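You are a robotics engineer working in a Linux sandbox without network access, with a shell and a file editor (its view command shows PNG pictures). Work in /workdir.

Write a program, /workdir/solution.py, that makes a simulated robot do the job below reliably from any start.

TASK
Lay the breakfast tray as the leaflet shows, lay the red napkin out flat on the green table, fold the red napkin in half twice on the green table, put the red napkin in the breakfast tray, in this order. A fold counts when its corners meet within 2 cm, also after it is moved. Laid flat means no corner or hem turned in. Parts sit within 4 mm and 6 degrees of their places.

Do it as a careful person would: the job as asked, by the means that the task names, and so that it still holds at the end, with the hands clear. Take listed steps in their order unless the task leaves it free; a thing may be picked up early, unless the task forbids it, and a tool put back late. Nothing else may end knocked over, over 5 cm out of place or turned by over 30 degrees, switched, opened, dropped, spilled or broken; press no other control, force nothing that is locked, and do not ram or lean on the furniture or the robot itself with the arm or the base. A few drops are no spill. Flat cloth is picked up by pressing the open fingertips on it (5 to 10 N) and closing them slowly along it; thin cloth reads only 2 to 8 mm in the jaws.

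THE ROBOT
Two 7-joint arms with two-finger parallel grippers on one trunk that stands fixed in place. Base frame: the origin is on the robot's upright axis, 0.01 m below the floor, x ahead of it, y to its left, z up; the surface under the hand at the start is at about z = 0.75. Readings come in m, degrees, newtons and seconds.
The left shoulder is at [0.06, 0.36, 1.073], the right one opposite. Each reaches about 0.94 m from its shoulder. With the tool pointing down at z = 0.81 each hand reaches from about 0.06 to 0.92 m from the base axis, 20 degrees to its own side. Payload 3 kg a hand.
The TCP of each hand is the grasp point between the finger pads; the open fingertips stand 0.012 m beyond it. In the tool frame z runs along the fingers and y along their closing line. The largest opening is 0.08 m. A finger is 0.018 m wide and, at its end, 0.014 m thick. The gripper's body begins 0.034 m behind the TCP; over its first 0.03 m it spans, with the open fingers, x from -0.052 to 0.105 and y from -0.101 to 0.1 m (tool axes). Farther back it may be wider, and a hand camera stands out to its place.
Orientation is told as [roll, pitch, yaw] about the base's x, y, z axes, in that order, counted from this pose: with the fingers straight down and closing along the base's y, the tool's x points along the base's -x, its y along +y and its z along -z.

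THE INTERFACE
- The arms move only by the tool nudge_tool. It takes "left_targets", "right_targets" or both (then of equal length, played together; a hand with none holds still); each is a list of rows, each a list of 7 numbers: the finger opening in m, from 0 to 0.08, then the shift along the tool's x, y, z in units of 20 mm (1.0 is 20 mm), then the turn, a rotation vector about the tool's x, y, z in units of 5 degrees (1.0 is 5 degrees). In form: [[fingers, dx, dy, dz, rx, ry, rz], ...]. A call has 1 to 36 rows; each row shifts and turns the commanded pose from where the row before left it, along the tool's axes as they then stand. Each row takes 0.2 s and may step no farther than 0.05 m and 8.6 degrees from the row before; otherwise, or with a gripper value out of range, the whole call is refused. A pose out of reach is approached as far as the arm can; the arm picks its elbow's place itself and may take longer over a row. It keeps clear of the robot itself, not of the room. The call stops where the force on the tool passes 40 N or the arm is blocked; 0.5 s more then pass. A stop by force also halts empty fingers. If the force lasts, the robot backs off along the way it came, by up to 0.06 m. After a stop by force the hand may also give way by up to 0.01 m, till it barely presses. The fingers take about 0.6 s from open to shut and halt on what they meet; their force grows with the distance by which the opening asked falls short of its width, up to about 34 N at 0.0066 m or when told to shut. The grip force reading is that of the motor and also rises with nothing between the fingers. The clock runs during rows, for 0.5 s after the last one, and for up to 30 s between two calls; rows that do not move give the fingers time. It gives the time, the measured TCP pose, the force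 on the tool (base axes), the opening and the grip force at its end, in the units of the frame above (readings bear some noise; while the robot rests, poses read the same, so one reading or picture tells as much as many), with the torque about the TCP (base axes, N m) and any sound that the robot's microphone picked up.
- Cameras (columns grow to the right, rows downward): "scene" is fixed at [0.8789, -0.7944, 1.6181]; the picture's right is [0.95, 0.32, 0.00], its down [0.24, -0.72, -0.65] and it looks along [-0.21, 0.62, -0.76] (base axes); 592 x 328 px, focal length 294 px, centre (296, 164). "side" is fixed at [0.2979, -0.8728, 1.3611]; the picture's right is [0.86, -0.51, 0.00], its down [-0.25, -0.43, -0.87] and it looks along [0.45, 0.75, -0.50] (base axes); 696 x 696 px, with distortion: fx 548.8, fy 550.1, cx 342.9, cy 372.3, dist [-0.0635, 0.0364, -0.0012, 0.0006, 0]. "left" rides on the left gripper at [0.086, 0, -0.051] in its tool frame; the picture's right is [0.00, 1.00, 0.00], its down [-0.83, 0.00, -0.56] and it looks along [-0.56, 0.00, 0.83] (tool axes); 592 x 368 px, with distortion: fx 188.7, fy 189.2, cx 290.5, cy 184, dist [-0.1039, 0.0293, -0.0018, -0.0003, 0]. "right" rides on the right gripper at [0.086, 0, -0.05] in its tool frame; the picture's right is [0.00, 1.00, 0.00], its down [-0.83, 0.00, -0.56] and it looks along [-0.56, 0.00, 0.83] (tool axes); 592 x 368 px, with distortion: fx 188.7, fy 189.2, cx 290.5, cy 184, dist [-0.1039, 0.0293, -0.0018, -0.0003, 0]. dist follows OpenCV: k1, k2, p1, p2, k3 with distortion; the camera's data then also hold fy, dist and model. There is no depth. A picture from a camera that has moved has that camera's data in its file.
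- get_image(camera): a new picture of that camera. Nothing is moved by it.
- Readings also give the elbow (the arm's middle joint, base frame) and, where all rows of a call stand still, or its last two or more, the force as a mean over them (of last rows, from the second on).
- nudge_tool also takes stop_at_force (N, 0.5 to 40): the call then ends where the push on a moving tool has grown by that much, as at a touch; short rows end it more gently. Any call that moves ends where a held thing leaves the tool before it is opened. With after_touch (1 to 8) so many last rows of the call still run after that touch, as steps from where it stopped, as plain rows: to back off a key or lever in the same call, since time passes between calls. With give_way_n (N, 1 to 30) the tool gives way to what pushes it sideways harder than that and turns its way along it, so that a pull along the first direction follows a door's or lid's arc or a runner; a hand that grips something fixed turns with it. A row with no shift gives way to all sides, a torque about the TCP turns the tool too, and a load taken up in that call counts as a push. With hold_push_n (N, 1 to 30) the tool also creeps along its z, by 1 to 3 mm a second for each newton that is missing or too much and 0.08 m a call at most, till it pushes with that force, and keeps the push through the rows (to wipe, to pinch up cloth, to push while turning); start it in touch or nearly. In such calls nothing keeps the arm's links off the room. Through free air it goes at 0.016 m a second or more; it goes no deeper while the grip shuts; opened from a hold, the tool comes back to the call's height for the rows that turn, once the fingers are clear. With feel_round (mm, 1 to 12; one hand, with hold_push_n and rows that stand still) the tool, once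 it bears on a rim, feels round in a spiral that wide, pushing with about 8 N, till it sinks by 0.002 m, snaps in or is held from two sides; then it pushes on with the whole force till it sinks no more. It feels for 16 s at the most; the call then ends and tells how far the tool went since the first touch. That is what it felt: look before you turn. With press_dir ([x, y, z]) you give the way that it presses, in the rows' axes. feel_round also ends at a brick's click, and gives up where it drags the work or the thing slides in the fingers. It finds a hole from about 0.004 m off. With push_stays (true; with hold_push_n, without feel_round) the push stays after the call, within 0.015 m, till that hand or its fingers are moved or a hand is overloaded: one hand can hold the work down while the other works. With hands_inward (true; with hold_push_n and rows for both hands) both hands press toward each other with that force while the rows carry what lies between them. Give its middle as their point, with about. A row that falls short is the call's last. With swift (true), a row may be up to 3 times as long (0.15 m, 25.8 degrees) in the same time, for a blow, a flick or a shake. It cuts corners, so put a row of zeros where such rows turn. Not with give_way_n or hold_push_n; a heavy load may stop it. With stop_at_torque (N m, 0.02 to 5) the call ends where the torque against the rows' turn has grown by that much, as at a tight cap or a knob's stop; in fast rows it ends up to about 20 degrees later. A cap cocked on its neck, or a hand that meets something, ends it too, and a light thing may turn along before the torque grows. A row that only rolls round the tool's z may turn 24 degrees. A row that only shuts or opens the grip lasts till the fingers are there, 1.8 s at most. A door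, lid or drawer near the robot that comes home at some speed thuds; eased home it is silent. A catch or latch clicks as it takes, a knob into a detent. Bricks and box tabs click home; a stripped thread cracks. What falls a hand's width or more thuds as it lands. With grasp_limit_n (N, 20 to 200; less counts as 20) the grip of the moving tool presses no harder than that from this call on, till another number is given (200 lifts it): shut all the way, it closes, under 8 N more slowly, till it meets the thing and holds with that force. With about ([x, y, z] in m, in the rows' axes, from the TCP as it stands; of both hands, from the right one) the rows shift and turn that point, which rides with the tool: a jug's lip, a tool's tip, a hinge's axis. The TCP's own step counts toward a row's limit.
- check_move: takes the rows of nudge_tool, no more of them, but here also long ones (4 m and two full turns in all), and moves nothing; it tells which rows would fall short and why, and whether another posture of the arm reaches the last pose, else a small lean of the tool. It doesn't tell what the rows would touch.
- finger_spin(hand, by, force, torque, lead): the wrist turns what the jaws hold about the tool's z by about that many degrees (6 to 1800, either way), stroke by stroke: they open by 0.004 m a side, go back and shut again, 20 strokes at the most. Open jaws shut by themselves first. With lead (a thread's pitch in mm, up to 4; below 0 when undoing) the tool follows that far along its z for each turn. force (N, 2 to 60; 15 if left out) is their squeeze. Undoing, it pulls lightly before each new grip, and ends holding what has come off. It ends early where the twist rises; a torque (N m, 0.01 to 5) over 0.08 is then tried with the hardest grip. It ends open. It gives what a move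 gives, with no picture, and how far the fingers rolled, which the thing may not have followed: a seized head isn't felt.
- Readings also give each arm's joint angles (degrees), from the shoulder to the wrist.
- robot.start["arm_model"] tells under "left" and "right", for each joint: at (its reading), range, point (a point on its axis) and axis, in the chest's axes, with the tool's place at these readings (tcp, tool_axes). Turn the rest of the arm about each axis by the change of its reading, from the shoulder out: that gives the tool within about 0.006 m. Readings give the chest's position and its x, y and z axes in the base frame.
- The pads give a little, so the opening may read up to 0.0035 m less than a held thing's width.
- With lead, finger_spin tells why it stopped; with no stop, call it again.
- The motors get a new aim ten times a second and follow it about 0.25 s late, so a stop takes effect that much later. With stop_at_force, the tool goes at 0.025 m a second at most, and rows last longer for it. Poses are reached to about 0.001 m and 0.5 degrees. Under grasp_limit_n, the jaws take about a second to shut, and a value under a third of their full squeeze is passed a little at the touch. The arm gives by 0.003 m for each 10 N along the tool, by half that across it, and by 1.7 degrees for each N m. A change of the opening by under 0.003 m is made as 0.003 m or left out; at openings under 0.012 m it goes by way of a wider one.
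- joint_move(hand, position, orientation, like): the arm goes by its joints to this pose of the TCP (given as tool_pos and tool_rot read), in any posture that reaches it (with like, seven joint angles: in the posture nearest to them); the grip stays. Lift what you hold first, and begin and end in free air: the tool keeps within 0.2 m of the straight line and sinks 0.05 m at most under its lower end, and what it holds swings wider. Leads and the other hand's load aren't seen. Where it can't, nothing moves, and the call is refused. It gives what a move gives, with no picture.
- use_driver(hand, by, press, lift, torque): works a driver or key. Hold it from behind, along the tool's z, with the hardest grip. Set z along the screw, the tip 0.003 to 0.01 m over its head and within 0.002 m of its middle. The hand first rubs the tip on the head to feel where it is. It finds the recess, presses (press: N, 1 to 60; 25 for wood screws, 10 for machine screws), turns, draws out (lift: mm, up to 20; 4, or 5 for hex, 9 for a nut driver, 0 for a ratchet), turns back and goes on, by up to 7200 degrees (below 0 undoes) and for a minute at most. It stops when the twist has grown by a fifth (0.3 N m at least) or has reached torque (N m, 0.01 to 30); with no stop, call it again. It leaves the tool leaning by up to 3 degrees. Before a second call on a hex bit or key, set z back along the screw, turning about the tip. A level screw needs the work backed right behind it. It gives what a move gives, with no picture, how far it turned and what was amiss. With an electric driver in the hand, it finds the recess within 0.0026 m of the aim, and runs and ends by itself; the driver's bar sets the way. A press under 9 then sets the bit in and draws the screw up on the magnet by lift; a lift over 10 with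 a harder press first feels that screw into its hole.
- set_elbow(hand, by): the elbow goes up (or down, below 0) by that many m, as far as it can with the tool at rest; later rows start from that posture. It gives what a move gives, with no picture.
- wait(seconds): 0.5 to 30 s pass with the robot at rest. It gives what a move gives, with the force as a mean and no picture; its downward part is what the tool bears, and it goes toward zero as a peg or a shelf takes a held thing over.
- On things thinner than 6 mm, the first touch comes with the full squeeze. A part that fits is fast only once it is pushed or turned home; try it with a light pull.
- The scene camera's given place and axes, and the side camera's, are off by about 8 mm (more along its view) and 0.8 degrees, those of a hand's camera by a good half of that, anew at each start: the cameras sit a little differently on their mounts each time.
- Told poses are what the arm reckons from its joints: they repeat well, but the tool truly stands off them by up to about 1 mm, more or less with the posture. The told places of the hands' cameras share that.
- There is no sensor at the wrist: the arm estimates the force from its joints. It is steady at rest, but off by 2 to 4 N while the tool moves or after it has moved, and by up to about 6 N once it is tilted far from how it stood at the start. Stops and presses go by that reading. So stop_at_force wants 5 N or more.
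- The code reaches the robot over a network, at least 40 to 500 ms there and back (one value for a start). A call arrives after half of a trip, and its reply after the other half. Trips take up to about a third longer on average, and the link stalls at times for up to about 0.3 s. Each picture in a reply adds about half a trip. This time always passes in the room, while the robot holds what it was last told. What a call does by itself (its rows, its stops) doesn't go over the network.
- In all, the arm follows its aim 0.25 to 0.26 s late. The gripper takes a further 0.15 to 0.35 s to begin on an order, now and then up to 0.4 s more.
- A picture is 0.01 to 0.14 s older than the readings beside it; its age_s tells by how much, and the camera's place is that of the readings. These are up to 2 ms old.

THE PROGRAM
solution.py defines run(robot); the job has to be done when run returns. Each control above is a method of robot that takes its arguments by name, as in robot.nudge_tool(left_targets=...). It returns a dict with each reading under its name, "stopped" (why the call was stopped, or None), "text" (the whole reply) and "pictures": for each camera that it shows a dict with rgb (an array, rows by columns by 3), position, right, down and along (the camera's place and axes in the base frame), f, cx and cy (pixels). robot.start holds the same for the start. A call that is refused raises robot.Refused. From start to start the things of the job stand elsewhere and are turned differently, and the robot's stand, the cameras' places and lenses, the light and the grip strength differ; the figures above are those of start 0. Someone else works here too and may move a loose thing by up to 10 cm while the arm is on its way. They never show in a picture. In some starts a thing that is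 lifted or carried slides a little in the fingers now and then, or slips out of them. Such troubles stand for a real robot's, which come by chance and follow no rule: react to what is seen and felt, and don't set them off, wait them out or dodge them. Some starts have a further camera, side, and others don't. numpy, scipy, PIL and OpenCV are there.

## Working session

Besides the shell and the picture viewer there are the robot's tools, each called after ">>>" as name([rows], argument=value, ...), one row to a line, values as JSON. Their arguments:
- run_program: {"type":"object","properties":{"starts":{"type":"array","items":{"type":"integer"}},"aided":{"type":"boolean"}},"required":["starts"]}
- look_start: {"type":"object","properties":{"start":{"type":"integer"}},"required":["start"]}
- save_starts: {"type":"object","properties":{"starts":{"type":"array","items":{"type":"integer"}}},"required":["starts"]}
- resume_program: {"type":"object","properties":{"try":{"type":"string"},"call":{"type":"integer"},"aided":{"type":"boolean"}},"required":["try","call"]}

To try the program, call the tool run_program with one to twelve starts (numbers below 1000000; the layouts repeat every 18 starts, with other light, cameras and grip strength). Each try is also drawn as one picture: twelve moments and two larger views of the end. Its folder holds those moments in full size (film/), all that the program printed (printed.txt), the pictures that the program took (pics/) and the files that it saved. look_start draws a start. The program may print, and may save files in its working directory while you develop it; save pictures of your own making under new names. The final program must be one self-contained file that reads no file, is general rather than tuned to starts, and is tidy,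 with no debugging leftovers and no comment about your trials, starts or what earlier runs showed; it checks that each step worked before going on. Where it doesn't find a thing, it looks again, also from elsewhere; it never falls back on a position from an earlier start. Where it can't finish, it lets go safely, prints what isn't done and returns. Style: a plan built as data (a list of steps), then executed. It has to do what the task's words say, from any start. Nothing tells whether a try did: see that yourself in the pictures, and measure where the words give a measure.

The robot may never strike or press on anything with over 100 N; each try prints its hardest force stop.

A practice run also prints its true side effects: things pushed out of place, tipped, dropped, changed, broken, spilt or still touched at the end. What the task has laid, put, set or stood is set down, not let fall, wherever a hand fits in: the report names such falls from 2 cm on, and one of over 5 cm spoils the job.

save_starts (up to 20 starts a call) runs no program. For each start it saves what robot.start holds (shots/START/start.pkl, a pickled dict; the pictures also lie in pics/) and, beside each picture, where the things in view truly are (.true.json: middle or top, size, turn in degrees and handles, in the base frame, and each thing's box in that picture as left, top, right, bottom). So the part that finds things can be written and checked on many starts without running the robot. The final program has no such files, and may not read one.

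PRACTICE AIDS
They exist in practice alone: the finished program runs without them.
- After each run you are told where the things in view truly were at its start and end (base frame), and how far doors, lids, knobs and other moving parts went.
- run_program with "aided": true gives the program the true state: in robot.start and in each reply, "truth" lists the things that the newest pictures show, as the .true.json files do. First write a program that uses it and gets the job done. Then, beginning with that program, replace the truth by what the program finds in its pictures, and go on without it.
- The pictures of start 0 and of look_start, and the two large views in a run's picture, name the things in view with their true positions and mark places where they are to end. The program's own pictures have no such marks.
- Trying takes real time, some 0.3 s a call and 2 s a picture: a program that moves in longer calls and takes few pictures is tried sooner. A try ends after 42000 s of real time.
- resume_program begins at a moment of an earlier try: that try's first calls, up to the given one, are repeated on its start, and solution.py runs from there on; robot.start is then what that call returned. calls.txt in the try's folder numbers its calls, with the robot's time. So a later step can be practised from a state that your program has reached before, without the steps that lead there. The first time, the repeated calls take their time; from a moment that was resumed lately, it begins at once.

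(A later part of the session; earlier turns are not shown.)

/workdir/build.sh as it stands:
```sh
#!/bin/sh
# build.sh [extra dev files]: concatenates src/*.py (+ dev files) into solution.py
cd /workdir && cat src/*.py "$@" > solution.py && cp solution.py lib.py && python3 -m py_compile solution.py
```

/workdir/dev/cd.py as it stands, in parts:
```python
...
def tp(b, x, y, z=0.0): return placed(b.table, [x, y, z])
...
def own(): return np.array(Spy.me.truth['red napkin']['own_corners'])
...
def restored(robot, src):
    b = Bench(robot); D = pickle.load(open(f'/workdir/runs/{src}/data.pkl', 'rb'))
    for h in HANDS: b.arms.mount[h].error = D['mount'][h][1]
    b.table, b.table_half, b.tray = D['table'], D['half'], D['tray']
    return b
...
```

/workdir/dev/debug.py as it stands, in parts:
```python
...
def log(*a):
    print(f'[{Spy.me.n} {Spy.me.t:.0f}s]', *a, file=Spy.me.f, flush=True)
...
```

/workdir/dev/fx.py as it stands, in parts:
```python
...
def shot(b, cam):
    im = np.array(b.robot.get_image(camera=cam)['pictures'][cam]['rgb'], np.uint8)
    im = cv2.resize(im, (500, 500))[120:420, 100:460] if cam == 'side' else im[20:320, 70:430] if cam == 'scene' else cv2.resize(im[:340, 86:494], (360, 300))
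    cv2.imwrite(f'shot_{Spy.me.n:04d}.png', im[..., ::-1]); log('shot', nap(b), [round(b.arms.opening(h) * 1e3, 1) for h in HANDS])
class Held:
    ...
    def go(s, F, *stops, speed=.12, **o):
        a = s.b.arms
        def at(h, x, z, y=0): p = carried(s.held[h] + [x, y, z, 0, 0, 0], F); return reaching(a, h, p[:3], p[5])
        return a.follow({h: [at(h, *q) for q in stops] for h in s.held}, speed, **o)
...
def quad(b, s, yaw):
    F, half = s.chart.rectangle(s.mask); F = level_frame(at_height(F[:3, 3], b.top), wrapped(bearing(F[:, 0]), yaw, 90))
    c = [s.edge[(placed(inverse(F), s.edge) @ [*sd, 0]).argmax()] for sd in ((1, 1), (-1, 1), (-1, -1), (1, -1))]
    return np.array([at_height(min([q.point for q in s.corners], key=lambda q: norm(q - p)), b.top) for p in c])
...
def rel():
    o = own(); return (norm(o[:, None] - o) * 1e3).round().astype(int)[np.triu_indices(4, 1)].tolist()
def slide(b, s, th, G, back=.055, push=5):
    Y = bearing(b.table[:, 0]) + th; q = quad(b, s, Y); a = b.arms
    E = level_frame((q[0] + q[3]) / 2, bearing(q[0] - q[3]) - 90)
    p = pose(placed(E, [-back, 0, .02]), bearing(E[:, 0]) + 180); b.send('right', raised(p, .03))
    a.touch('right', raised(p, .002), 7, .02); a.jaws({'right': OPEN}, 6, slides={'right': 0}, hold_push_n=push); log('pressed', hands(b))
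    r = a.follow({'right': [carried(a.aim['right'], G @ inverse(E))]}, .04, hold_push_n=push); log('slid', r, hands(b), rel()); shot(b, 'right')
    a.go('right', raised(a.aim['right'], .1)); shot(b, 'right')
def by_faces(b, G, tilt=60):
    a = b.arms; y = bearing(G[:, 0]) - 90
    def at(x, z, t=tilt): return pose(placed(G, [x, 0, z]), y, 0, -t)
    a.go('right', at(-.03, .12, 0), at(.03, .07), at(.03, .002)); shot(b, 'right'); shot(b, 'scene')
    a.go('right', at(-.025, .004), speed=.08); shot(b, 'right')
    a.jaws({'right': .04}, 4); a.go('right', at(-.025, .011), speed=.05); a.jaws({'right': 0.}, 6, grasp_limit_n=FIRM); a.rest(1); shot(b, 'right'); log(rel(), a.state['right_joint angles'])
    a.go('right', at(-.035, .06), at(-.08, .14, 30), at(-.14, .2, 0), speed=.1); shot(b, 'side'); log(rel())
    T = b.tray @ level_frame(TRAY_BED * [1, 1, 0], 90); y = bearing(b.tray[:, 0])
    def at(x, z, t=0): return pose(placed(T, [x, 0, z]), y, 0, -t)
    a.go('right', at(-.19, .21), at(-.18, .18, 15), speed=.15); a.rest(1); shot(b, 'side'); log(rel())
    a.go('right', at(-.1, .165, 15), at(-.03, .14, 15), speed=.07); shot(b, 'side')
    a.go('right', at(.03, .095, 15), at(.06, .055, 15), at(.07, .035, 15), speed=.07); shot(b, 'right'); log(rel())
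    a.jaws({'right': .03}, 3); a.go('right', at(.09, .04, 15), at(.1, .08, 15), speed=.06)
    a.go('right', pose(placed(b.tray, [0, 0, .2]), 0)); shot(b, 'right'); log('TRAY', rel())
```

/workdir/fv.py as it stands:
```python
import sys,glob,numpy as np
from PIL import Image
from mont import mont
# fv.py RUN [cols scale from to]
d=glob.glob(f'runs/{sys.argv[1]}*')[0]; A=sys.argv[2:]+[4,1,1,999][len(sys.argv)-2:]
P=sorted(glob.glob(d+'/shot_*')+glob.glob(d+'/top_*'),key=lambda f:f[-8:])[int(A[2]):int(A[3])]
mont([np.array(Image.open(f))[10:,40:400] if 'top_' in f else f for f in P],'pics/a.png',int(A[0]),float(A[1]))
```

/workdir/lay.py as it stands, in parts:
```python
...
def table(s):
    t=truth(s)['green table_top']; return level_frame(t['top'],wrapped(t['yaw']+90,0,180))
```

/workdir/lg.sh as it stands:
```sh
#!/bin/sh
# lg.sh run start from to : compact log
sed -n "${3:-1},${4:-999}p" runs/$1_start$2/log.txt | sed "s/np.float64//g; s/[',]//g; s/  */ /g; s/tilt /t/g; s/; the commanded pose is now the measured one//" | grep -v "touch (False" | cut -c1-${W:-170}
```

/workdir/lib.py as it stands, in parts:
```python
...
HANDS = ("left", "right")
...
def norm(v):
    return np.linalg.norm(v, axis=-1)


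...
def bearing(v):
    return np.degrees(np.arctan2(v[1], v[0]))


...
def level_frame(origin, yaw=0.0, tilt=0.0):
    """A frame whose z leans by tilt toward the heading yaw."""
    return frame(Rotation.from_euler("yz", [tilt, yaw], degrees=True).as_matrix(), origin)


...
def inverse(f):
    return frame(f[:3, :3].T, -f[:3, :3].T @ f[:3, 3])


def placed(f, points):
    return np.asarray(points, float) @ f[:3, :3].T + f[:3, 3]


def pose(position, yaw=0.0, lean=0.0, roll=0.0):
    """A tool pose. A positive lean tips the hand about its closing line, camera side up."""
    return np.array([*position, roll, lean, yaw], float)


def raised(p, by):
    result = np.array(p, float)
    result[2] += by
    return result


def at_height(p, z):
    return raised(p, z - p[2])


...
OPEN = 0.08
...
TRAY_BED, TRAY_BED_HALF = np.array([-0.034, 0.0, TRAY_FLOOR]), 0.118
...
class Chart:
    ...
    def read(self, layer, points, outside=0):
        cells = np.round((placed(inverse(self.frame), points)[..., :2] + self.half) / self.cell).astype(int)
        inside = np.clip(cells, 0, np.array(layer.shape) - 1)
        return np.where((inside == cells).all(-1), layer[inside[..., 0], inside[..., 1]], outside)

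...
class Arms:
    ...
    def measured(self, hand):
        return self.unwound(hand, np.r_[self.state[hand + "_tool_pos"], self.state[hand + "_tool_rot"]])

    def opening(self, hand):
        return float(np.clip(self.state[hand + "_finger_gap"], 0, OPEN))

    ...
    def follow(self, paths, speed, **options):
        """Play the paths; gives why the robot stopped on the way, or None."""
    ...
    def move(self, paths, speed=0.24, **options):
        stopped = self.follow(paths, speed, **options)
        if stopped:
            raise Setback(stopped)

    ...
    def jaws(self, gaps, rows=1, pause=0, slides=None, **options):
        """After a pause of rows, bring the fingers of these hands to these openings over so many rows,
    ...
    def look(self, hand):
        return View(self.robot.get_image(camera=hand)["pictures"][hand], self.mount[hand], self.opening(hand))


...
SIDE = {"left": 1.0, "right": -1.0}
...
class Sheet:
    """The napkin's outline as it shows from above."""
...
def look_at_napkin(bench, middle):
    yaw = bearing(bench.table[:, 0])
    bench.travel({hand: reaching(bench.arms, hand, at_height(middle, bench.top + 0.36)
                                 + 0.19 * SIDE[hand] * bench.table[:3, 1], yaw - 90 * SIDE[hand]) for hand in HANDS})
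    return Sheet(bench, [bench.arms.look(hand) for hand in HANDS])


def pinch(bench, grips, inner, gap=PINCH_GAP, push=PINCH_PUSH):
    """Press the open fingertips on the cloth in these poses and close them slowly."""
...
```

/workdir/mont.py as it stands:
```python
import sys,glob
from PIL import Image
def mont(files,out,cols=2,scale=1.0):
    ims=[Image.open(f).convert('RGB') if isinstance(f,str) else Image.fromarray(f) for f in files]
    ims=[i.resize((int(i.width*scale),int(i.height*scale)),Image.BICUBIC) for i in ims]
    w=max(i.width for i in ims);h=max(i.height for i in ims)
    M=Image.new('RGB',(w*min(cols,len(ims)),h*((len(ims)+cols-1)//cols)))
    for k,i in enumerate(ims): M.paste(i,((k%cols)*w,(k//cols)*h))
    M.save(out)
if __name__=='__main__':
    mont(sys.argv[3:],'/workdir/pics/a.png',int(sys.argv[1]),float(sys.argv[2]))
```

View /workdir/pics/a.png

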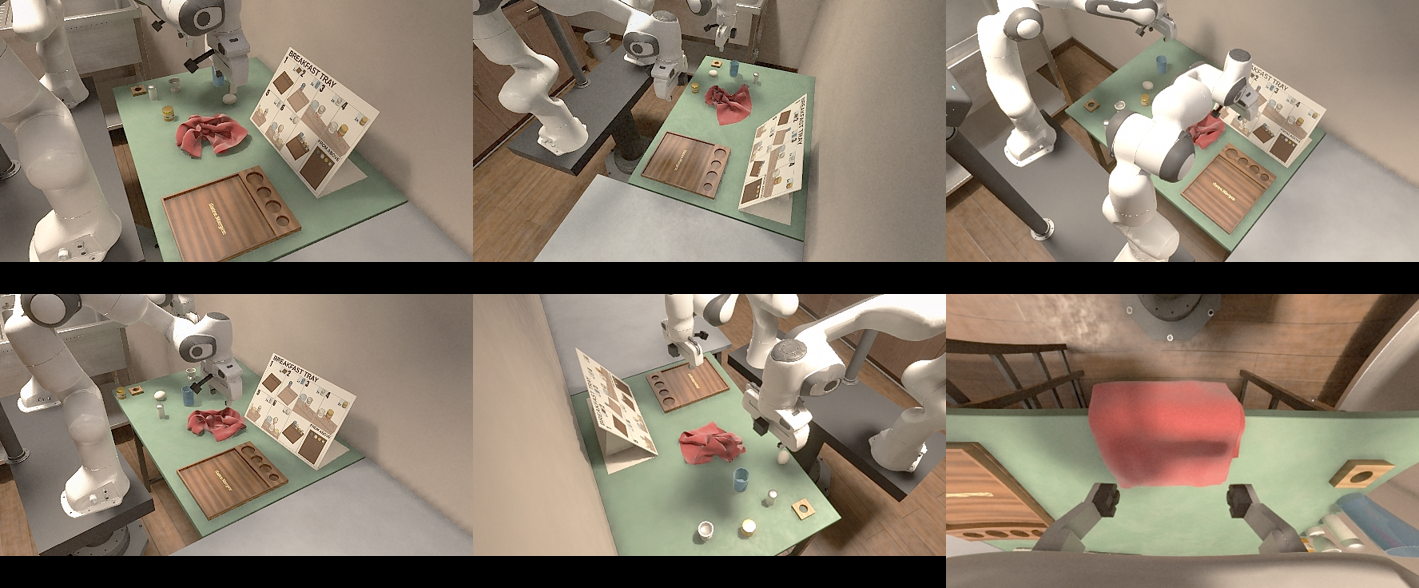

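```bash
cd /workdir
python3 - <<'E'
s=open('dev/fx.py').read()
s=s[:s.index('def by_faces')]
s=s.replace("bearing(E[:, 0]) + 180); b.send","bearing(E[:, 0]) + 180); b.send")
s+='''def unpinch(b, hs, gap, z, push=5):
    a = b.arms
    a.follow({h: [at_height(a.aim[h], b.top + z)] for h in hs}, .025, stop_at_force=7)
    a.jaws(dict.fromkeys(hs, gap), 10, 5, dict.fromkeys(hs, 0), hold_push_n=push)
    a.move({h: [raised(a.aim[h], .06)] for h in hs}, .08)
def pull_in(b, G, gap=.045, inset=.010, z=.05):
    a = b.arms; y = bearing(G[:, 0]) + 180
    a.go('right', pose(placed(G, [-.04, 0, .2]), y)); s = Sheet(b, [a.look('right')]); q = quad(b, s, y - 180)
    E = level_frame((q[0] + q[3]) / 2, bearing(q[0] - q[3]) - 90); log('nose', placed(inverse(G), E[:3, 3]))
    pinch(b, {'right': pose(placed(E, [-inset, 0, .016]), y)}, {'right': 0}, gap, 10); shot(b, 'right'); log(rel())
    T = b.tray @ level_frame(TRAY_BED * [1, 1, 0], -90)
    a.go('right', at_height(a.aim['right'], b.top + z), pose(placed(T, [-.06, 0, z]), y), speed=.05); shot(b, 'right'); shot(b, 'scene'); log(rel())
    a.go('right', pose(placed(T, [0, 0, .035]), y), pose(placed(T, [.09, 0, .03]), y), speed=.05); shot(b, 'right'); log(rel())
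    unpinch(b, ['right'], gap + .005, .024); shot(b, 'right'); a.gap['right'] = OPEN
    a.go('right', pose(placed(b.tray, [-.06, 0, .15]), 0)); shot(b, 'right'); log('TRAY', rel())
'''
open('dev/fx.py','w').write(s)
E
cat > dev/x.py <<'E'
@spied
def run(robot):
    b = restored(robot, '015_start8'); M = tp(b, -.14, .1)
    s = look_at_napkin(b, M); log(rel(), b.table_half)
    G = b.tray @ level_frame([TRAY_BED[0], .124 + .04, 0], -90)
    slide(b, s, -45, G); pull_in(b, G)
E
./build.sh dev/debug.py dev/cd.py dev/fx.py dev/x.py
```

```text
(no output)
```

>>> resume_program(try="027_start8", call=147, aided=true)

```text
start 8: the program ran to its end; ended at 366 s after 33 calls; force stops 0; side effects: none; picture: runs/029_start8/film.png
truly, at the start (base frame, m): blue juice glass middle [0.684, 0.289, 0.785], turned -95.0 degrees; white egg cup middle [0.555, 0.289, 0.77], turned -84.0 degrees; small honey jar middle [0.484, 0.188, 0.767], turned -155.0 degrees; salt shaker middle [0.777, 0.237, 0.776], turned 175.0 degrees; white egg middle [0.412, 0.022, 0.764], turned 4.0 degrees; red napkin middle [0.546, -0.047, 0.766], its own corners [[0.501, 0.039, 0.745], [0.456, -0.044, 0.751], [0.526, -0.077, 0.787], [0.648, -0.014, 0.745]], 27% lying open; green table top [0.648, -0.122, 0.744], turned -95.0 degrees; breakfast tray top [0.435, -0.429, 0.75], turned -95.0 degrees; breakfast tray middle [0.469, -0.432, 0.753], turned -95.0 degrees; egg rest middle [0.435, 0.309, 0.751], turned -95.0 degrees; breakfast tray leaflet middle [0.852, -0.369, 0.877], turned -97.0 degrees
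truly, at the end (base frame, m): blue juice glass middle [0.524, 0.355, 0.785], turned -80.0 degrees; white egg cup middle [0.663, 0.343, 0.77], turned -69.0 degrees; small honey jar middle [0.733, 0.336, 0.767], turned -141.0 degrees; salt shaker middle [0.598, 0.352, 0.776], turned -172.0 degrees; white egg middle [0.797, 0.331, 0.764], turned 84.0 degrees; red napkin middle [0.439, -0.437, 0.754], its own corners [[0.379, -0.332, 0.756], [0.381, -0.325, 0.752], [0.377, -0.323, 0.751], [0.353, -0.369, 0.761]], 27% lying open; green table top [0.648, -0.122, 0.744], turned -95.0 degrees; breakfast tray top [0.435, -0.429, 0.75], turned -95.0 degrees; breakfast tray middle [0.469, -0.432, 0.753], turned -95.0 degrees; egg rest middle [0.435, 0.309, 0.751], turned -95.0 degrees; breakfast tray leaflet middle [0.852, -0.369, 0.877], turned -97.0 degrees
```

```bash
cd /workdir && python3 fv.py 029_start8 4 0.9 2 99 && ./lg.sh 029 8
```

```text
[6 313s] sheet 0.28 ([[-203 52 3] [-203 46 2] [-204 42 1] [-171 -7 5]] 0.28 20)
[6 313s] [6 9 67 4 61 60] [0.3522 0.4945]
[10 324s] pressed [(l [-351 633 340] 79.9 [0.0 1.0 -1.0]) (r [-50 7 17] 79.9 [-0.0 2.0 2.0])]
[11 329s] slid None [(l [-351 633 340] 79.9 [-0.0 1.0 -0.0]) (r [-184 -104 15] 79.9 [2.0 1.0 6.0])] [6 9 66 3 62 61]
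[12 329s] shot ([[-250 39 4] [-255 36 2] [-258 35 1] [-272 -23 8]] 0.27 20) [79.9 79.9]
[14 331s] shot ([[-251 39 4] [-255 36 2] [-259 35 1] [-272 -23 8]] 0.28 20) [79.9 79.9]
[16 332s] sheet 0.288 ([[-251 39 4] [-255 36 2] [-259 35 1] [-272 -23 8]] 0.28 20)
[16 332s] nose [-0.005 0.0056 0. ]
[21 345s] pinch [(l [-351 633 340] 79.9 [-1.0 1.0 1.0]) (r [-179 -146 31] 1.9 [0.0 1.0 -1.0])]
[22 345s] shot ([[-250 31 6] [-255 33 2] [-258 33 1] [-270 -27 10]] 0.26 37) [79.9 1.9]
[22 345s] [6 9 61 3 62 62]
[24 348s] shot ([[-236 -84 6] [-235 -75 2] [-240 -74 1] [-258 -133 12]] 0.25 56) [79.9 1.9]
[25 348s] shot ([[-236 -84 6] [-236 -75 2] [-240 -74 1] [-258 -133 12]] 0.25 56) [79.9 1.9]
[25 348s] [10 12 55 3 63 63]
[27 353s] shot ([[-252 -235 13] [-249 -224 8] [-252 -222 7] [-273 -270 17]] 0.26 38) [79.9 1.9]
[27 353s] [13 14 41 4 53 53]
[31 362s] shot ([[-250 -233 12] [-249 -226 8] [-253 -224 7] [-272 -272 17]] 0.27 25) [79.9 50.0]
[33 365s] shot ([[-250 -233 12] [-249 -226 8] [-253 -224 7] [-272 -272 17]] 0.27 25) [79.9 79.9]
[33 365s] TRAY [8 10 45 5 53 53]
[33 365s] END real 130
```

View /workdir/pics/a.png

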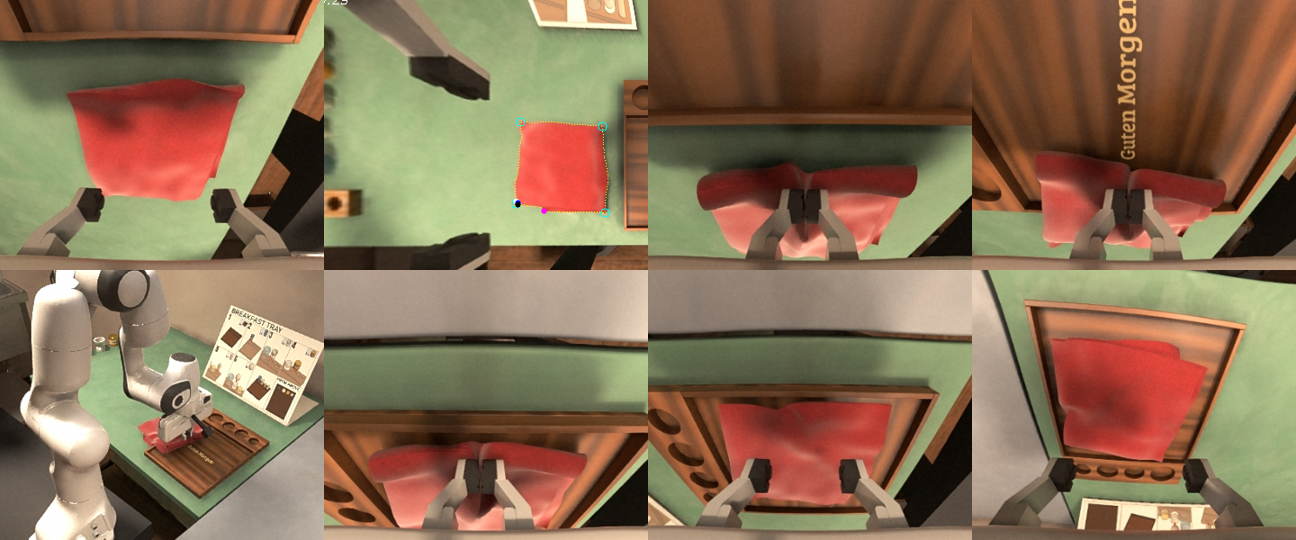

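```bash
cd /workdir
cat > dev/x.py <<'E'
@spied
def run(robot):
    b = restored(robot, '015_start8'); M = tp(b, -.14, .1); Y = bearing(b.table[:, 0]); a = b.arms
    for gap, push, ins in [(.05, 8, .018), (.06, 8, .018), (.04, 8, .018), (.05, 12, .018), (.06, 12, .011), (.05, 8, .011), (.07, 10, .011), (.04, 12, .011), (.06, 8, .011), (.05, 10, .028), (.06, 10, .028), (.05, 8, .018)]:
        s = look_at_napkin(b, M); q = quad(b, s, Y); m = [(q[0] + q[1]) / 2, (q[2] + q[3]) / 2]; y = bearing(m[0] - m[1]) - 90; E = level_frame(q.mean(0), y); W = norm(m[0] - m[1]) / 2
        o0 = placed(inverse(E), own())
        pinch(b, {h: pose(placed(E, [0, (W - ins) * SIDE[h], .012]), y - 90 * SIDE[h]) for h in HANDS}, dict.fromkeys(HANDS, 0), gap, push)
        shot(b, 'left'); shot(b, 'right'); o1 = placed(inverse(E), own())
        log('RES', gap, push, ins, (o0[:, 0] * 1e3).round().astype(int), ((o1 - o0)[:, 0] * 1e3).round().astype(int), (o1[:, 2] * 1e3).round().astype(int), [round(placed(inverse(E), a.measured(h)[:3])[0] * 1e3) for h in HANDS], [round(a.opening(h) * 1e3, 1) for h in HANDS])
        unpinch(b, HANDS, gap + .004, .016, 7); a.gap.update(dict.fromkeys(HANDS, OPEN))
E
./build.sh dev/debug.py dev/cd.py dev/fx.py dev/x.py
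```

```text
(no output)
```

>>> resume_program(try="015_start8", call=98, aided=true)

```text
start 8: the program ran to its end; ended at 595 s after 159 calls; force stops 0; side effects: none; picture: runs/030_start8/film.png
truly, at the start (base frame, m): blue juice glass middle [0.684, 0.289, 0.785], turned -95.0 degrees; white egg cup middle [0.555, 0.289, 0.77], turned -84.0 degrees; small honey jar middle [0.484, 0.188, 0.767], turned -155.0 degrees; salt shaker middle [0.777, 0.237, 0.776], turned 175.0 degrees; white egg middle [0.412, 0.022, 0.764], turned 4.0 degrees; red napkin middle [0.546, -0.047, 0.766], its own corners [[0.501, 0.039, 0.745], [0.456, -0.044, 0.751], [0.526, -0.077, 0.787], [0.648, -0.014, 0.745]], 27% lying open; green table top [0.648, -0.122, 0.744], turned -95.0 degrees; breakfast tray top [0.435, -0.429, 0.75], turned -95.0 degrees; breakfast tray middle [0.469, -0.432, 0.753], turned -95.0 degrees; egg rest middle [0.435, 0.309, 0.751], turned -95.0 degrees; breakfast tray leaflet middle [0.852, -0.369, 0.877], turned -97.0 degrees
truly, at the end (base frame, m): blue juice glass middle [0.524, 0.355, 0.785], turned -80.0 degrees; white egg cup middle [0.663, 0.343, 0.77], turned -69.0 degrees; small honey jar middle [0.733, 0.336, 0.767], turned -141.0 degrees; salt shaker middle [0.598, 0.352, 0.776], turned -172.0 degrees; white egg middle [0.797, 0.331, 0.764], turned 84.0 degrees; red napkin middle [0.523, -0.009, 0.746], its own corners [[0.377, 0.199, 0.746], [0.694, 0.157, 0.745], [0.682, -0.208, 0.745], [0.331, -0.167, 0.745]], 93% lying open; green table top [0.648, -0.122, 0.744], turned -95.0 degrees; breakfast tray top [0.435, -0.429, 0.75], turned -95.0 degrees; egg rest middle [0.435, 0.309, 0.751], turned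 -95.0 degrees; breakfast tray middle [0.469, -0.432, 0.753], turned -95.0 degrees; breakfast tray leaflet middle [0.852, -0.369, 0.877], turned -97.0 degrees; egg boiler leaflet middle [0.755, 0.089, 0.542], turned -95.0 degrees
```

```bash
cd /workdir && ./lg.sh 030 8 | grep -E "RES|sheet|!|END|Err"; python3 - <<'E'
import glob,numpy as np
from PIL import Image
from mont import mont
T=sorted(glob.glob('runs/030_start8/top*'))
mont([np.array(Image.open(f))[10:,80:360] for f in (T[0],T[1],T[5],T[-1])],'pics/a.png',4,1)
E
```

```text
[6 212s] sheet 1.055 ([[-307 281 6] [58 293 1] [82 -65 1] [-280 -89 1]] 0.99 11)
[13 230s] RES 0.05 8 0.018 [-181 183 182 -181] [ 19 -25 -18 23] [4 1 1 1] [-1 1] [2.2 2.2]
[19 241s] sheet 1.041 ([[-308 278 5] [48 297 1] [80 -64 1] [-279 -87 1]] 0.98 12)
[26 260s] RES 0.06 8 0.018 [-177 179 182 -177] [ 19 -19 -20 20] [4 1 1 1] [0 -1] [1.9 1.9]
[32 270s] sheet 1.045 ([[-317 274 4] [40 297 1] [75 -64 1] [-287 -88 1]] 0.98 12)
[39 289s] RES 0.04 8 0.018 [-179 180 183 -179] [ 15 -19 -18 17] [5 1 1 1] [0 0] [2.2 2.2]
[45 299s] sheet 1.031 ([[-317 274 4] [36 297 1] [70 -64 1] [-283 -89 1]] 0.97 12)
[52 316s] RES 0.05 12 0.018 [-176 178 179 -175] [ 16 -18 -14 19] [4 1 1 1] [1 0] [2.2 2.2]
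[58 326s] sheet 1.044 ([[-323 272 4] [33 298 1] [71 -62 1] [-287 -91 1]] 0.98 12)
[62 346s] ! nudge_tool [stopped in row 18 (right hand): the held thing left the tool]
[65 348s] RES 0.06 12 0.011 [-178 179 182 -177] [ 27 -18 -40 17] [2 1 1 1] [2 1] [1.9 2.2]
[71 359s] sheet 0.995 ([[-322 279 2] [30 284 1] [39 -79 1] [-292 -82 1]] 0.92 18)
[78 378s] RES 0.05 8 0.011 [-176 176 168 -163] [ 15 -17 -12 29] [2 1 1 1] [-1 0] [2.2 2.2]
[84 388s] sheet 0.984 ([[-329 267 2] [31 281 1] [30 -83 1] [-276 -96 1]] 0.91 19)
[88 403s] ! nudge_tool [stopped in row 18 (right hand): the held thing left the tool]
[91 404s] RES 0.07 10 0.011 [-180 179 155 -152] [ 35 -33 -6 16] [1 1 1 1] [0 0] [2.2 2.2]
[97 416s] sheet 0.949 ([[-317 275 2] [8 287 1] [32 -76 1] [-292 -87 1]] 0.89 20)
[104 434s] RES 0.04 12 0.011 [-163 162 163 -160] [17 2 8 18] [1 1 1 1] [-1 0] [1.9 1.9]
[110 444s] sheet 0.965 ([[-313 277 2] [10 287 1] [40 -76 1] [-292 -87 1]] 0.91 20)
[114 460s] ! nudge_tool [stopped in row 17 (right hand): the held thing left the tool]
[117 462s] RES 0.06 8 0.011 [-161 161 168 -163] [19 4 -2 48] [1 1 1 1] [0 1] [2.2 2.2]
[123 477s] sheet 0.936 ([[-315 271 1] [15 287 1] [37 -80 1] [-258 -91 1]] 0.88 21)
[127 492s] ! nudge_tool [stopped in row 18 (left hand): the held thing left the tool]
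[130 494s] RES 0.05 10 0.028 [-164 165 149 -146] [23 1 3 -4] [1 1 1 1] [0 1] [1.9 1.9]
[136 514s] sheet 0.969 ([[-311 280 1] [18 287 1] [42 -78 1] [-284 -87 1]] 0.9 19)
[143 546s] RES 0.06 10 0.028 [-164 164 165 -161] [22 5 -2 4] [1 1 1 1] [1 0] [2.2 1.9]
[149 563s] sheet 1.021 ([[-311 287 1] [26 284 1] [48 -81 1] [-306 -83 1]] 0.96 18)
[156 581s] RES 0.05 8 0.018 [-169 168 179 -176] [ 26 -23 -16 17] [1 1 1 1] [0 -1] [2.2 2.2]
[159 595s] END real 784
```

View /workdir/pics/a.png

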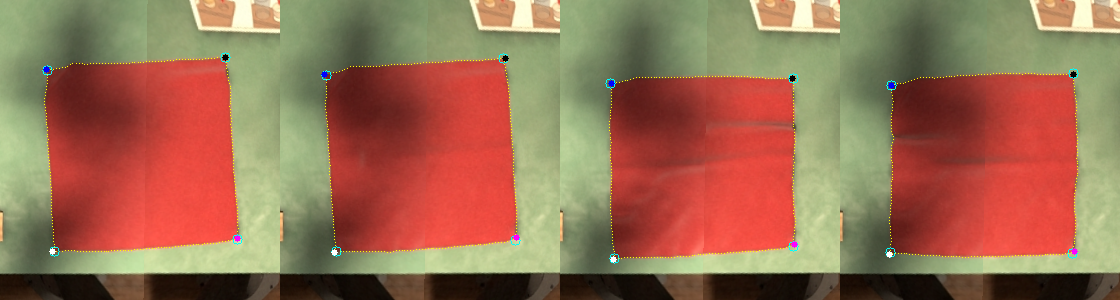

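```bash
cd /workdir
cat src/70_parts.py; tail -28 runs/015_start8/solution.py
```

```text
# ---------------------------------------------------------------- laying the tray

# A hold is a way to have a part in the fingers; its slant is the hand's lean against the part's axis.
Hold = namedtuple("Hold", "cost pose")
Transfer = namedtuple("Transfer", "cost hand take give goal")
SLANTS = range(-140, 160, 5)
EGG_IN_CUP = 0.038
HOVER = 0.075
SLACK, SNUG = 0.02, 0.009
LIKELY = 0.2


def is_upright(where):
    return where[2, 2] > 0.7


def grip_point(part, where):
    return placed(where, [0, 0, part.grip])


def places_to_search(bench, on_tray_too):
    """Patches of ground round whatever looks neither like the table, the napkin nor the tray."""
    chart = bench.chart
    things = chart.closest["foreign"] & (chart.distance_to(bench.tall | bench.on_tray) > 0.008)
    if on_tray_too:
        things |= bench.on_tray & ~chart.closest["wood"] & ~chart.closest["red"]
    free = np.all([norm((chart.points - bench.parts[part][:3, 3])[..., :2]) > 0.034 for part in bench.laid], axis=0)
    ground = chart.points + UP * bench.ground[..., None]
    places = [ground[free & (chart.distance_to(patch) < 0.018)] for patch in patches(chart.opened(things, 0.007))]
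    return [spots for spots in places if len(spots)][:12]


def locate(bench, part):
    """Find the part: from further standpoints, lying down and on the tray if need be."""
    loose = [p for p in PARTS if p not in bench.laid]
    for standpoints, least in zip(STANDPOINTS, (0.29, 0.25, LIKELY)):
        bench.survey(standpoints)
        for anywhere in (False, True):
            found = find_parts(bench.views, places_to_search(bench, anywhere), loose, least, anywhere)
            bench.parts = {**{p: bench.parts[p] for p in bench.laid}, **found}
            if part in found and (anywhere or len(found) == len(loose)):
                return
    raise Setback(f"the {part.name} is nowhere to be seen")


def hold_cost(bench, hand, part, where, p, slack):
    """How awkward it is to have the part in the fingers in this pose; None if it can't be done."""
    ease = min(bench.arms.ease(hand, p), bench.arms.ease(hand, raised(p, HOVER)))
    if ease < 0:
        return None
    tool, chart = tool_frame(p), bench.chart
    body = placed(tool, HAND_BODY) - 0.004 * UP
    tips = placed(tool, np.vstack([finger_points(2 * part.radius + s) for s in (0, slack)]))
    whole = np.vstack([body, tips])
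    if bench.clearance(whole) < 0.0005 or placed(inverse(tool) @ where, part.skin)[:, 2].min() < -PALM:
        return None
    return (sum(bench.clearance(whole, berth) < 0.0005 for berth in (1, 2))
            + 2 * (bench.clearance(placed(tool, LINE_OF_SIGHT)) < 0)
            + 100 * max(0.006 - bench.clearance(body), 0) + 30 * max(0.03 - ease, 0)
            + 6 * chart.read(chart.cloth, tips).mean() ** 0.5
            + 2 * (chart.read(chart.cloth, body) * (body[:, 2] < bench.top + HEAP)).mean() ** 0.5
            + abs(p[4]) / 25 + abs(p[5] - MIDDLE_YAW[hand] / 2) / 300)


def holds(bench, hand, part, where, slants, slack):
    """For each of the slants, the best pose in which the hand fits round the part in this frame."""
    if is_upright(where):
        sides = [(yaw, 0.0) for yaw in bearing(bench.tray[:, 0]) + np.arange(0, 360, 15)]
    else:
        sides = [(bearing(where[:, 2]), part.lying[0]), (bearing(where[:, 2]) + 180, -part.lying[0])]
    best = {}
    for (yaw, tilt), slant in product(sides, slants):
        if -50 <= slant + tilt <= 65:
            p = bench.arms.unwound(hand, pose(grip_point(part, where), yaw, slant + tilt))
            cost = hold_cost(bench, hand, part, where, p, slack)
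            if cost is not None and (slant not in best or cost < best[slant].cost):
                best[slant] = Hold(cost, p)
    return best


def cheapest(hand, takes, gives, goal):
    return min((Transfer(takes[s].cost + gives[s].cost, hand, takes[s].pose, gives[s].pose, goal)
                for s in takes if s in gives), key=lambda transfer: transfer.cost, default=None)


def free_spots(bench, part):
    """Bare places on the table that both hands reach, the roomiest first."""
    chart = bench.chart
    taken = np.pad(((bench.heights[0] > 0) | chart.cloth)[1:-1, 1:-1], 1, constant_values=True)
    room, points = chart.distance_to(taken)[::6, ::6], chart.points[::6, ::6]
    roomy = room > part.radius + 0.015
    merits = [min(r, 0.09, *(2 * bench.arms.ease(hand, pose(p + UP * 0.04)) for hand in HANDS))
              - 0.02 * norm(p - bench.tray[:3, 3]) for r, p in zip(room[roomy], points[roomy])]
    spots = []
    for p in points[roomy][np.argsort(merits)[::-1]]:
        if all(norm(p - q) > 0.05 for q in spots):
            spots.append(p)
    return spots[:10]


def relays(bench, part, takes, stops, finals):
    """Transfers to those of the stops from which the part can be brought on into one of the final holds."""
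    for stop in stops:
        onward = [cheapest(hand, holds(bench, hand, part, stop, finals[hand], SLACK), finals[hand], None)
                  for hand in HANDS]
        for hand in HANDS if any(onward) else ():
            slants = sorted(takes[hand], key=lambda s: takes[hand][s].cost)
            if is_upright(stop) == is_upright(bench.parts[part]):
                slants = slants[:4]
            first = cheapest(hand, takes[hand], holds(bench, hand, part, stop, slants, SLACK), stop)
            if first:
                yield first._replace(cost=first.cost + min(t.cost for t in onward if t) + 1)


def plan_transfer(bench, part, goal):
    """The next move of the part: to the goal, or else to a spot from which it can be taken on."""
    bench.note_heights(without=part)
    takes = {hand: holds(bench, hand, part, bench.parts[part], SLANTS, SLACK) for hand in HANDS}
    finals = {hand: holds(bench, hand, part, goal, SLANTS if part is EGG else [0], SNUG) for hand in HANDS}
    options = list(filter(None, (cheapest(hand, takes[hand], finals[hand], goal) for hand in HANDS)))
    if not any(option.cost < (9 if part is EGG else 4) for option in options):
        spots = free_spots(bench, part)
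        standing = [on_surface(part, spot) for spot in spots]
        lying = [on_surface(part, spot, direction) for spot in spots for direction in range(0, 360, 30)]
        options += relays(bench, part, takes, lying if part is EGG else standing, finals)
        if standing and not options:
            stood_up = {hand: holds(bench, hand, part, standing[0], SLANTS, SLACK) for hand in HANDS}
            options += relays(bench, part, takes, lying, stood_up)
    if not options:
        raise Setback(f"no hand can take the {part.name} where it is")
    return min(options, key=lambda transfer: transfer.cost)


def close_in(bench, hand, part, take):
    """Hover over the part till it is seen to stay where it is expected; gives the pose to take it in."""
    arms = bench.arms
    planned = bench.parts[part]
    arms.gap[hand] = 2 * part.radius + SLACK
    bench.send(hand, raised(take, HOVER))
    for looks in range(4):
        view, before = arms.look(hand), bench.parts[part]
        _, where = best_shift([view], part.outline, before, square_of_shifts(0.015, 0.001))
        where = refined([view], part.outline, where, [0.004, 0.004, 0, 0, 0, 0 if is_upright(where) else 20], (3, 2, 2))
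        if likeness([view], part, where) < LIKELY or norm(where[:3, 3] - planned[:3, 3]) > 0.014:
            raise Setback(f"the {part.name} is no longer where it was")
        bench.parts[part] = where
        if looks and norm(where[:3, 3] - before[:3, 3]) < 0.002:
            turn = 0 if is_upright(where) else wrapped(bearing(where[:, 2]) - bearing(planned[:, 2]))
            return pose(grip_point(part, where), take[5] + turn, take[4])
    raise Setback(f"the {part.name} does not keep still")


def pick_up(bench, hand, part, take):
    """Grip the part; gives its frame in the tool's."""
    arms = bench.arms
    take = close_in(bench, hand, part, take)
    where = bench.parts[part]
    arms.go(hand, at_height(take, placed(where, part.skin)[:, 2].max() + FINGERTIP + 0.006))
    if arms.touch(hand, take, 9, 0.025):
        raise Setback(f"the hand met something on its way down to the {part.name}")
    arms.jaws({hand: 0.0}, grasp_limit_n=SQUEEZE)
    if abs(arms.opening(hand) - part.width_at(part.grip) + 0.001) > 0.005:
        raise Setback(f"the fingers did not close on the {part.name}")
    view = arms.look(hand)
    across = view.tool[:3, 1]
    where = shifted(where, np.r_[across * ((view.tool[:3, 3] - grip_point(part, where)) @ across), 0, 0, 0])
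    _, where = best_shift([view], part.outline, where, square_of_shifts(0.005, 0.0005))
    where = refined([view], part.outline, where, [0.002, 0.002, 0, 0, 0, 0 if is_upright(where) else 2])
    return inverse(view.tool) @ where


def check_hold(bench, hand, part, held, view):
    """The part's frame in the tool's, measured anew if it has slid in the fingers."""
    if bench.arms.opening(hand) < 0.015:
        raise Setback(f"the {part.name} slipped out of the fingers")
    tool = view.tool
    slides = square_of_shifts(0.012, 0.001)[:, [0, 2, 1]] @ tool[:3, :3].T
    _, where = best_shift([view], part.outline, tool @ held, slides)
    where = refined([view], part.outline, where, [0.003] * 3 + [0 if part is EGG else 4] * 3, (6, 4, 2))
    gain = support([view], part.outline, where)[0] - support([view], part.outline, tool @ held)[0]
    return inverse(tool) @ where if gain > 0.15 else held


def pose_to_put(near, held, goal):
    """The tool pose closest to near that has the held part on the goal's axis, at its place."""
    axis = (tool_frame(near) @ held)[:3, 2]
    turn = unit(np.cross(axis, goal[:3, 2])) * angle_between(axis, goal[:3, 2])
    rotation = shifted(tool_frame(near), np.r_[0, 0, 0, turn])[:3, :3]
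    return tool_pose(frame(rotation, goal[:3, 3] - rotation @ held[:3, 3]))


def carry(bench, transfer, part, above):
    """Lift the gripped part and bring it to that far above its goal."""
    arms, hand, height = bench.arms, transfer.hand, 0.1 + part.height / 2 + part.grip
    bench.parts.pop(part, None)
    arms.go(hand, at_height(arms.aim[hand], bench.top + height), speed=0.08)
    bench.travel({hand: raised(transfer.give, above)}, height, 0.2)


def let_go(bench, hand, part):
    arms = bench.arms
    arms.jaws({hand: 2 * part.radius + SNUG}, rows=3)
    arms.go(hand, raised(arms.aim[hand], HOVER), speed=0.08)


def set_aside(bench, transfer, part, held):
    """Set the held part down on the table."""
    arms, hand = bench.arms, transfer.hand
    carry(bench, transfer, part, 0.03)
    give = pose_to_put(transfer.give, check_hold(bench, hand, part, held, arms.look(hand)), transfer.goal)
    arms.go(hand, raised(give, 0.006), speed=0.08)
    arms.touch(hand, raised(give, -0.006), 5, 0.008)
    let_go(bench, hand, part)
    bench.parts[part] = transfer.goal


def seat(bench, part, place):
    """The frame that the part is to have: in the well of that number, or in that other part."""
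    if isinstance(place, Part):
        return level_frame(bench.parts[place][:3, 3] + UP * EGG_IN_CUP)
    return on_surface(part, placed(bench.tray, [*WELLS[place][:2], TRAY_FLOOR]))


def seat_depth(part):
    return (CUP.height + EGG.height) / 2 - EGG_IN_CUP if part is EGG else TRAY_TOP - TRAY_FLOOR


def check_tray(bench, view, part, where):
    """Make sure that the tray has not been moved, by what shows of it past this part and the laid ones."""
    for screen, its_frame in [(part, where)] + [(p, bench.parts[p]) for p in bench.laid]:
        view.ignore(placed(its_frame, screen.skin))
    on_edges, shown = view.support(tray_outline, bench.tray, square_of_shifts(0.002, 0.001))
    if shown.min() > 0.15 and on_edges.max() < 0.33 * shown.min():
        raise Setback("the tray is no longer where it was")


def insert(bench, transfer, part, held, place):
    """Lower the held part into its place, feeling round a little if it lands on the rim."""
    arms, hand = bench.arms, transfer.hand
    depth = seat_depth(part)
    carry(bench, transfer, part, depth + 0.025)
    nudges = [np.zeros(3)] + [r * heading(a) for r in (0.0017, 0.0035) for a in range(0, 360, 60)]
    for tries, nudge in enumerate(nudges):
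        if tries % 3 == 0:
            view = arms.look(hand)
            held = check_hold(bench, hand, part, held, view)
            check_tray(bench, view, part, view.tool @ held)
        give = pose_to_put(transfer.give, held, seat(bench, part, place)) + np.r_[nudge, 0, 0, 0]
        arms.go(hand, at_height(give, arms.aim[hand][2]), raised(give, depth + 0.004), speed=0.05)
        arms.touch(hand, raised(give, -0.006), 6, 0.01)
        if arms.measured(hand)[2] < give[2] + 0.006:
            return let_go(bench, hand, part)
        arms.go(hand, raised(give, depth + 0.012), speed=0.05)
    raise Setback(f"the {part.name} does not go into its place")


def seen_in_seat(bench, part, place, hand):
    """The frame in which the part shows in its place. An egg may sit askew, so it is viewed from the side."""
    arms = bench.arms
    views, top = [arms.look(hand)], part.sunk(seat_depth(part))
    goal = seat(bench, part, place)
    for yaw in (0, 80) if part is EGG else ():
        yaw += bearing(bench.tray[:, 0])
        arms.go(hand, pose(goal[:3, 3] + 0.07 * UP - 0.015 * heading(yaw), yaw, -20))
        views.append(arms.look(hand))
    _, where = best_shift(views, top.outline, goal, square_of_shifts(0.008, 0.001))
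    spread = [0.003, 0.003, 0.003, 10, 10, 0] if part is EGG else [0.003, 0.003, 0, 0, 0, 0]
    where = refined(views, top.outline, where, spread, (5, 3, 2))
    if likeness(views, top, where) < LIKELY or norm(where[:2, 3] - goal[:2, 3]) > (0.008 if part is EGG else 0.004):
        raise Setback(f"the {part.name} does not sit in its place")
    return where


def lay_part(bench, part, place):
    """Put the part in its place on the tray, by way of a spot on the table if need be."""
    locate(bench, part)
    for _ in range(5):
        origin, goal = bench.parts[part], seat(bench, part, place)
        transfer = plan_transfer(bench, part, goal)
        held = pick_up(bench, transfer.hand, part, transfer.take)
        try:
            if transfer.goal is not goal:
                set_aside(bench, transfer, part, held)
                continue
            insert(bench, transfer, part, held, place)
        except Setback:
            if bench.arms.is_gripping(transfer.hand):
                set_aside(bench, transfer._replace(give=transfer.take, goal=origin), part, held)
            raise
        bench.parts[part] = seen_in_seat(bench, part, place, transfer.hand)
        if angle_between(bench.parts[part][:3, 2], UP) < 4:
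            return bench.laid.add(part)
    raise Setback(f"the {part.name} does not sit straight")


    shake(b, HANDS, -.09 * ex, 2); a.rest(1)
    snap(b)
    lead(b, {h: np.vstack([M + .22 * body * ex + UP * height, np.linspace(M + .2 * body * ex + UP * .33, M - .17 * body * ex + UP * .016, 5)]) + SIDE[h] * ey * w2 / 2 for h in HANDS}, yaws, .15)
    release(b, HANDS)
    return [a.aim[h][:3] for h in HANDS]
@spied
def run(robot):
    b = Bench(robot); b.get_bearings(); clear_parts(b)
    a = b.arms; Y = bearing(b.table[:, 0]); M = tp(b, -.14, .1); ex, ey = b.table[:3, 0], b.table[:3, 1]
    last = []
    for k in range(8):
        s = look_at_napkin(b, M)
        log([(intab(b, c.point)[:2], round(c.angle), round(c.bluntness * 1e3)) for c in s.corners if c.angle < 115])
        if s.share > .95: break
        try:
            def score(p): return pair_score(*p) - 2 * any(max(norm((np.array(l) - c.point)[:, :2]).min() for c in p) < .06 for l in last) + .3 * unit(p[0].point - p[1].point) @ ey
            for c, d in sorted(((c, d) for c in s.corners for d in s.corners if norm(c.point - d.point) > .18 and unit(c.point - d.point) @ ey > -.35), key=score, reverse=True)[:12]:
                n = bearing(c.point - d.point) - 90; mid = (c.point + d.point) / 2; off = (s.middle - mid) @ heading(n); body = 1 if off > -.02 else -1
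                motion = level_frame(M - .18 * body * ex, Y) @ inverse(level_frame(at_height(mid, b.top), n))
                grips = pinch_pair(b, s, (c.point, d.point), motion)
                if grips:
                    log('two', intab(b, c.point), intab(b, d.point), body, [g[4:].tolist() for g in grips.values()], round(n)); last.append([c.point, d.point])
                    last = [two_hands(b, grips, motion, body, M)]; break
            else:
                log('one'); one_hand(b, s, min(s.corners, key=lambda c: c.angle).point, M); last = []
        except Setback as e:
            log('FAIL', e); a.follow({h: [reaching(a, h, at_height(a.aim[h][:3], b.top + .04), a.aim[h][5])] for h in HANDS}, .2); release(b, HANDS)
    else: look_at_napkin(b, M)
```

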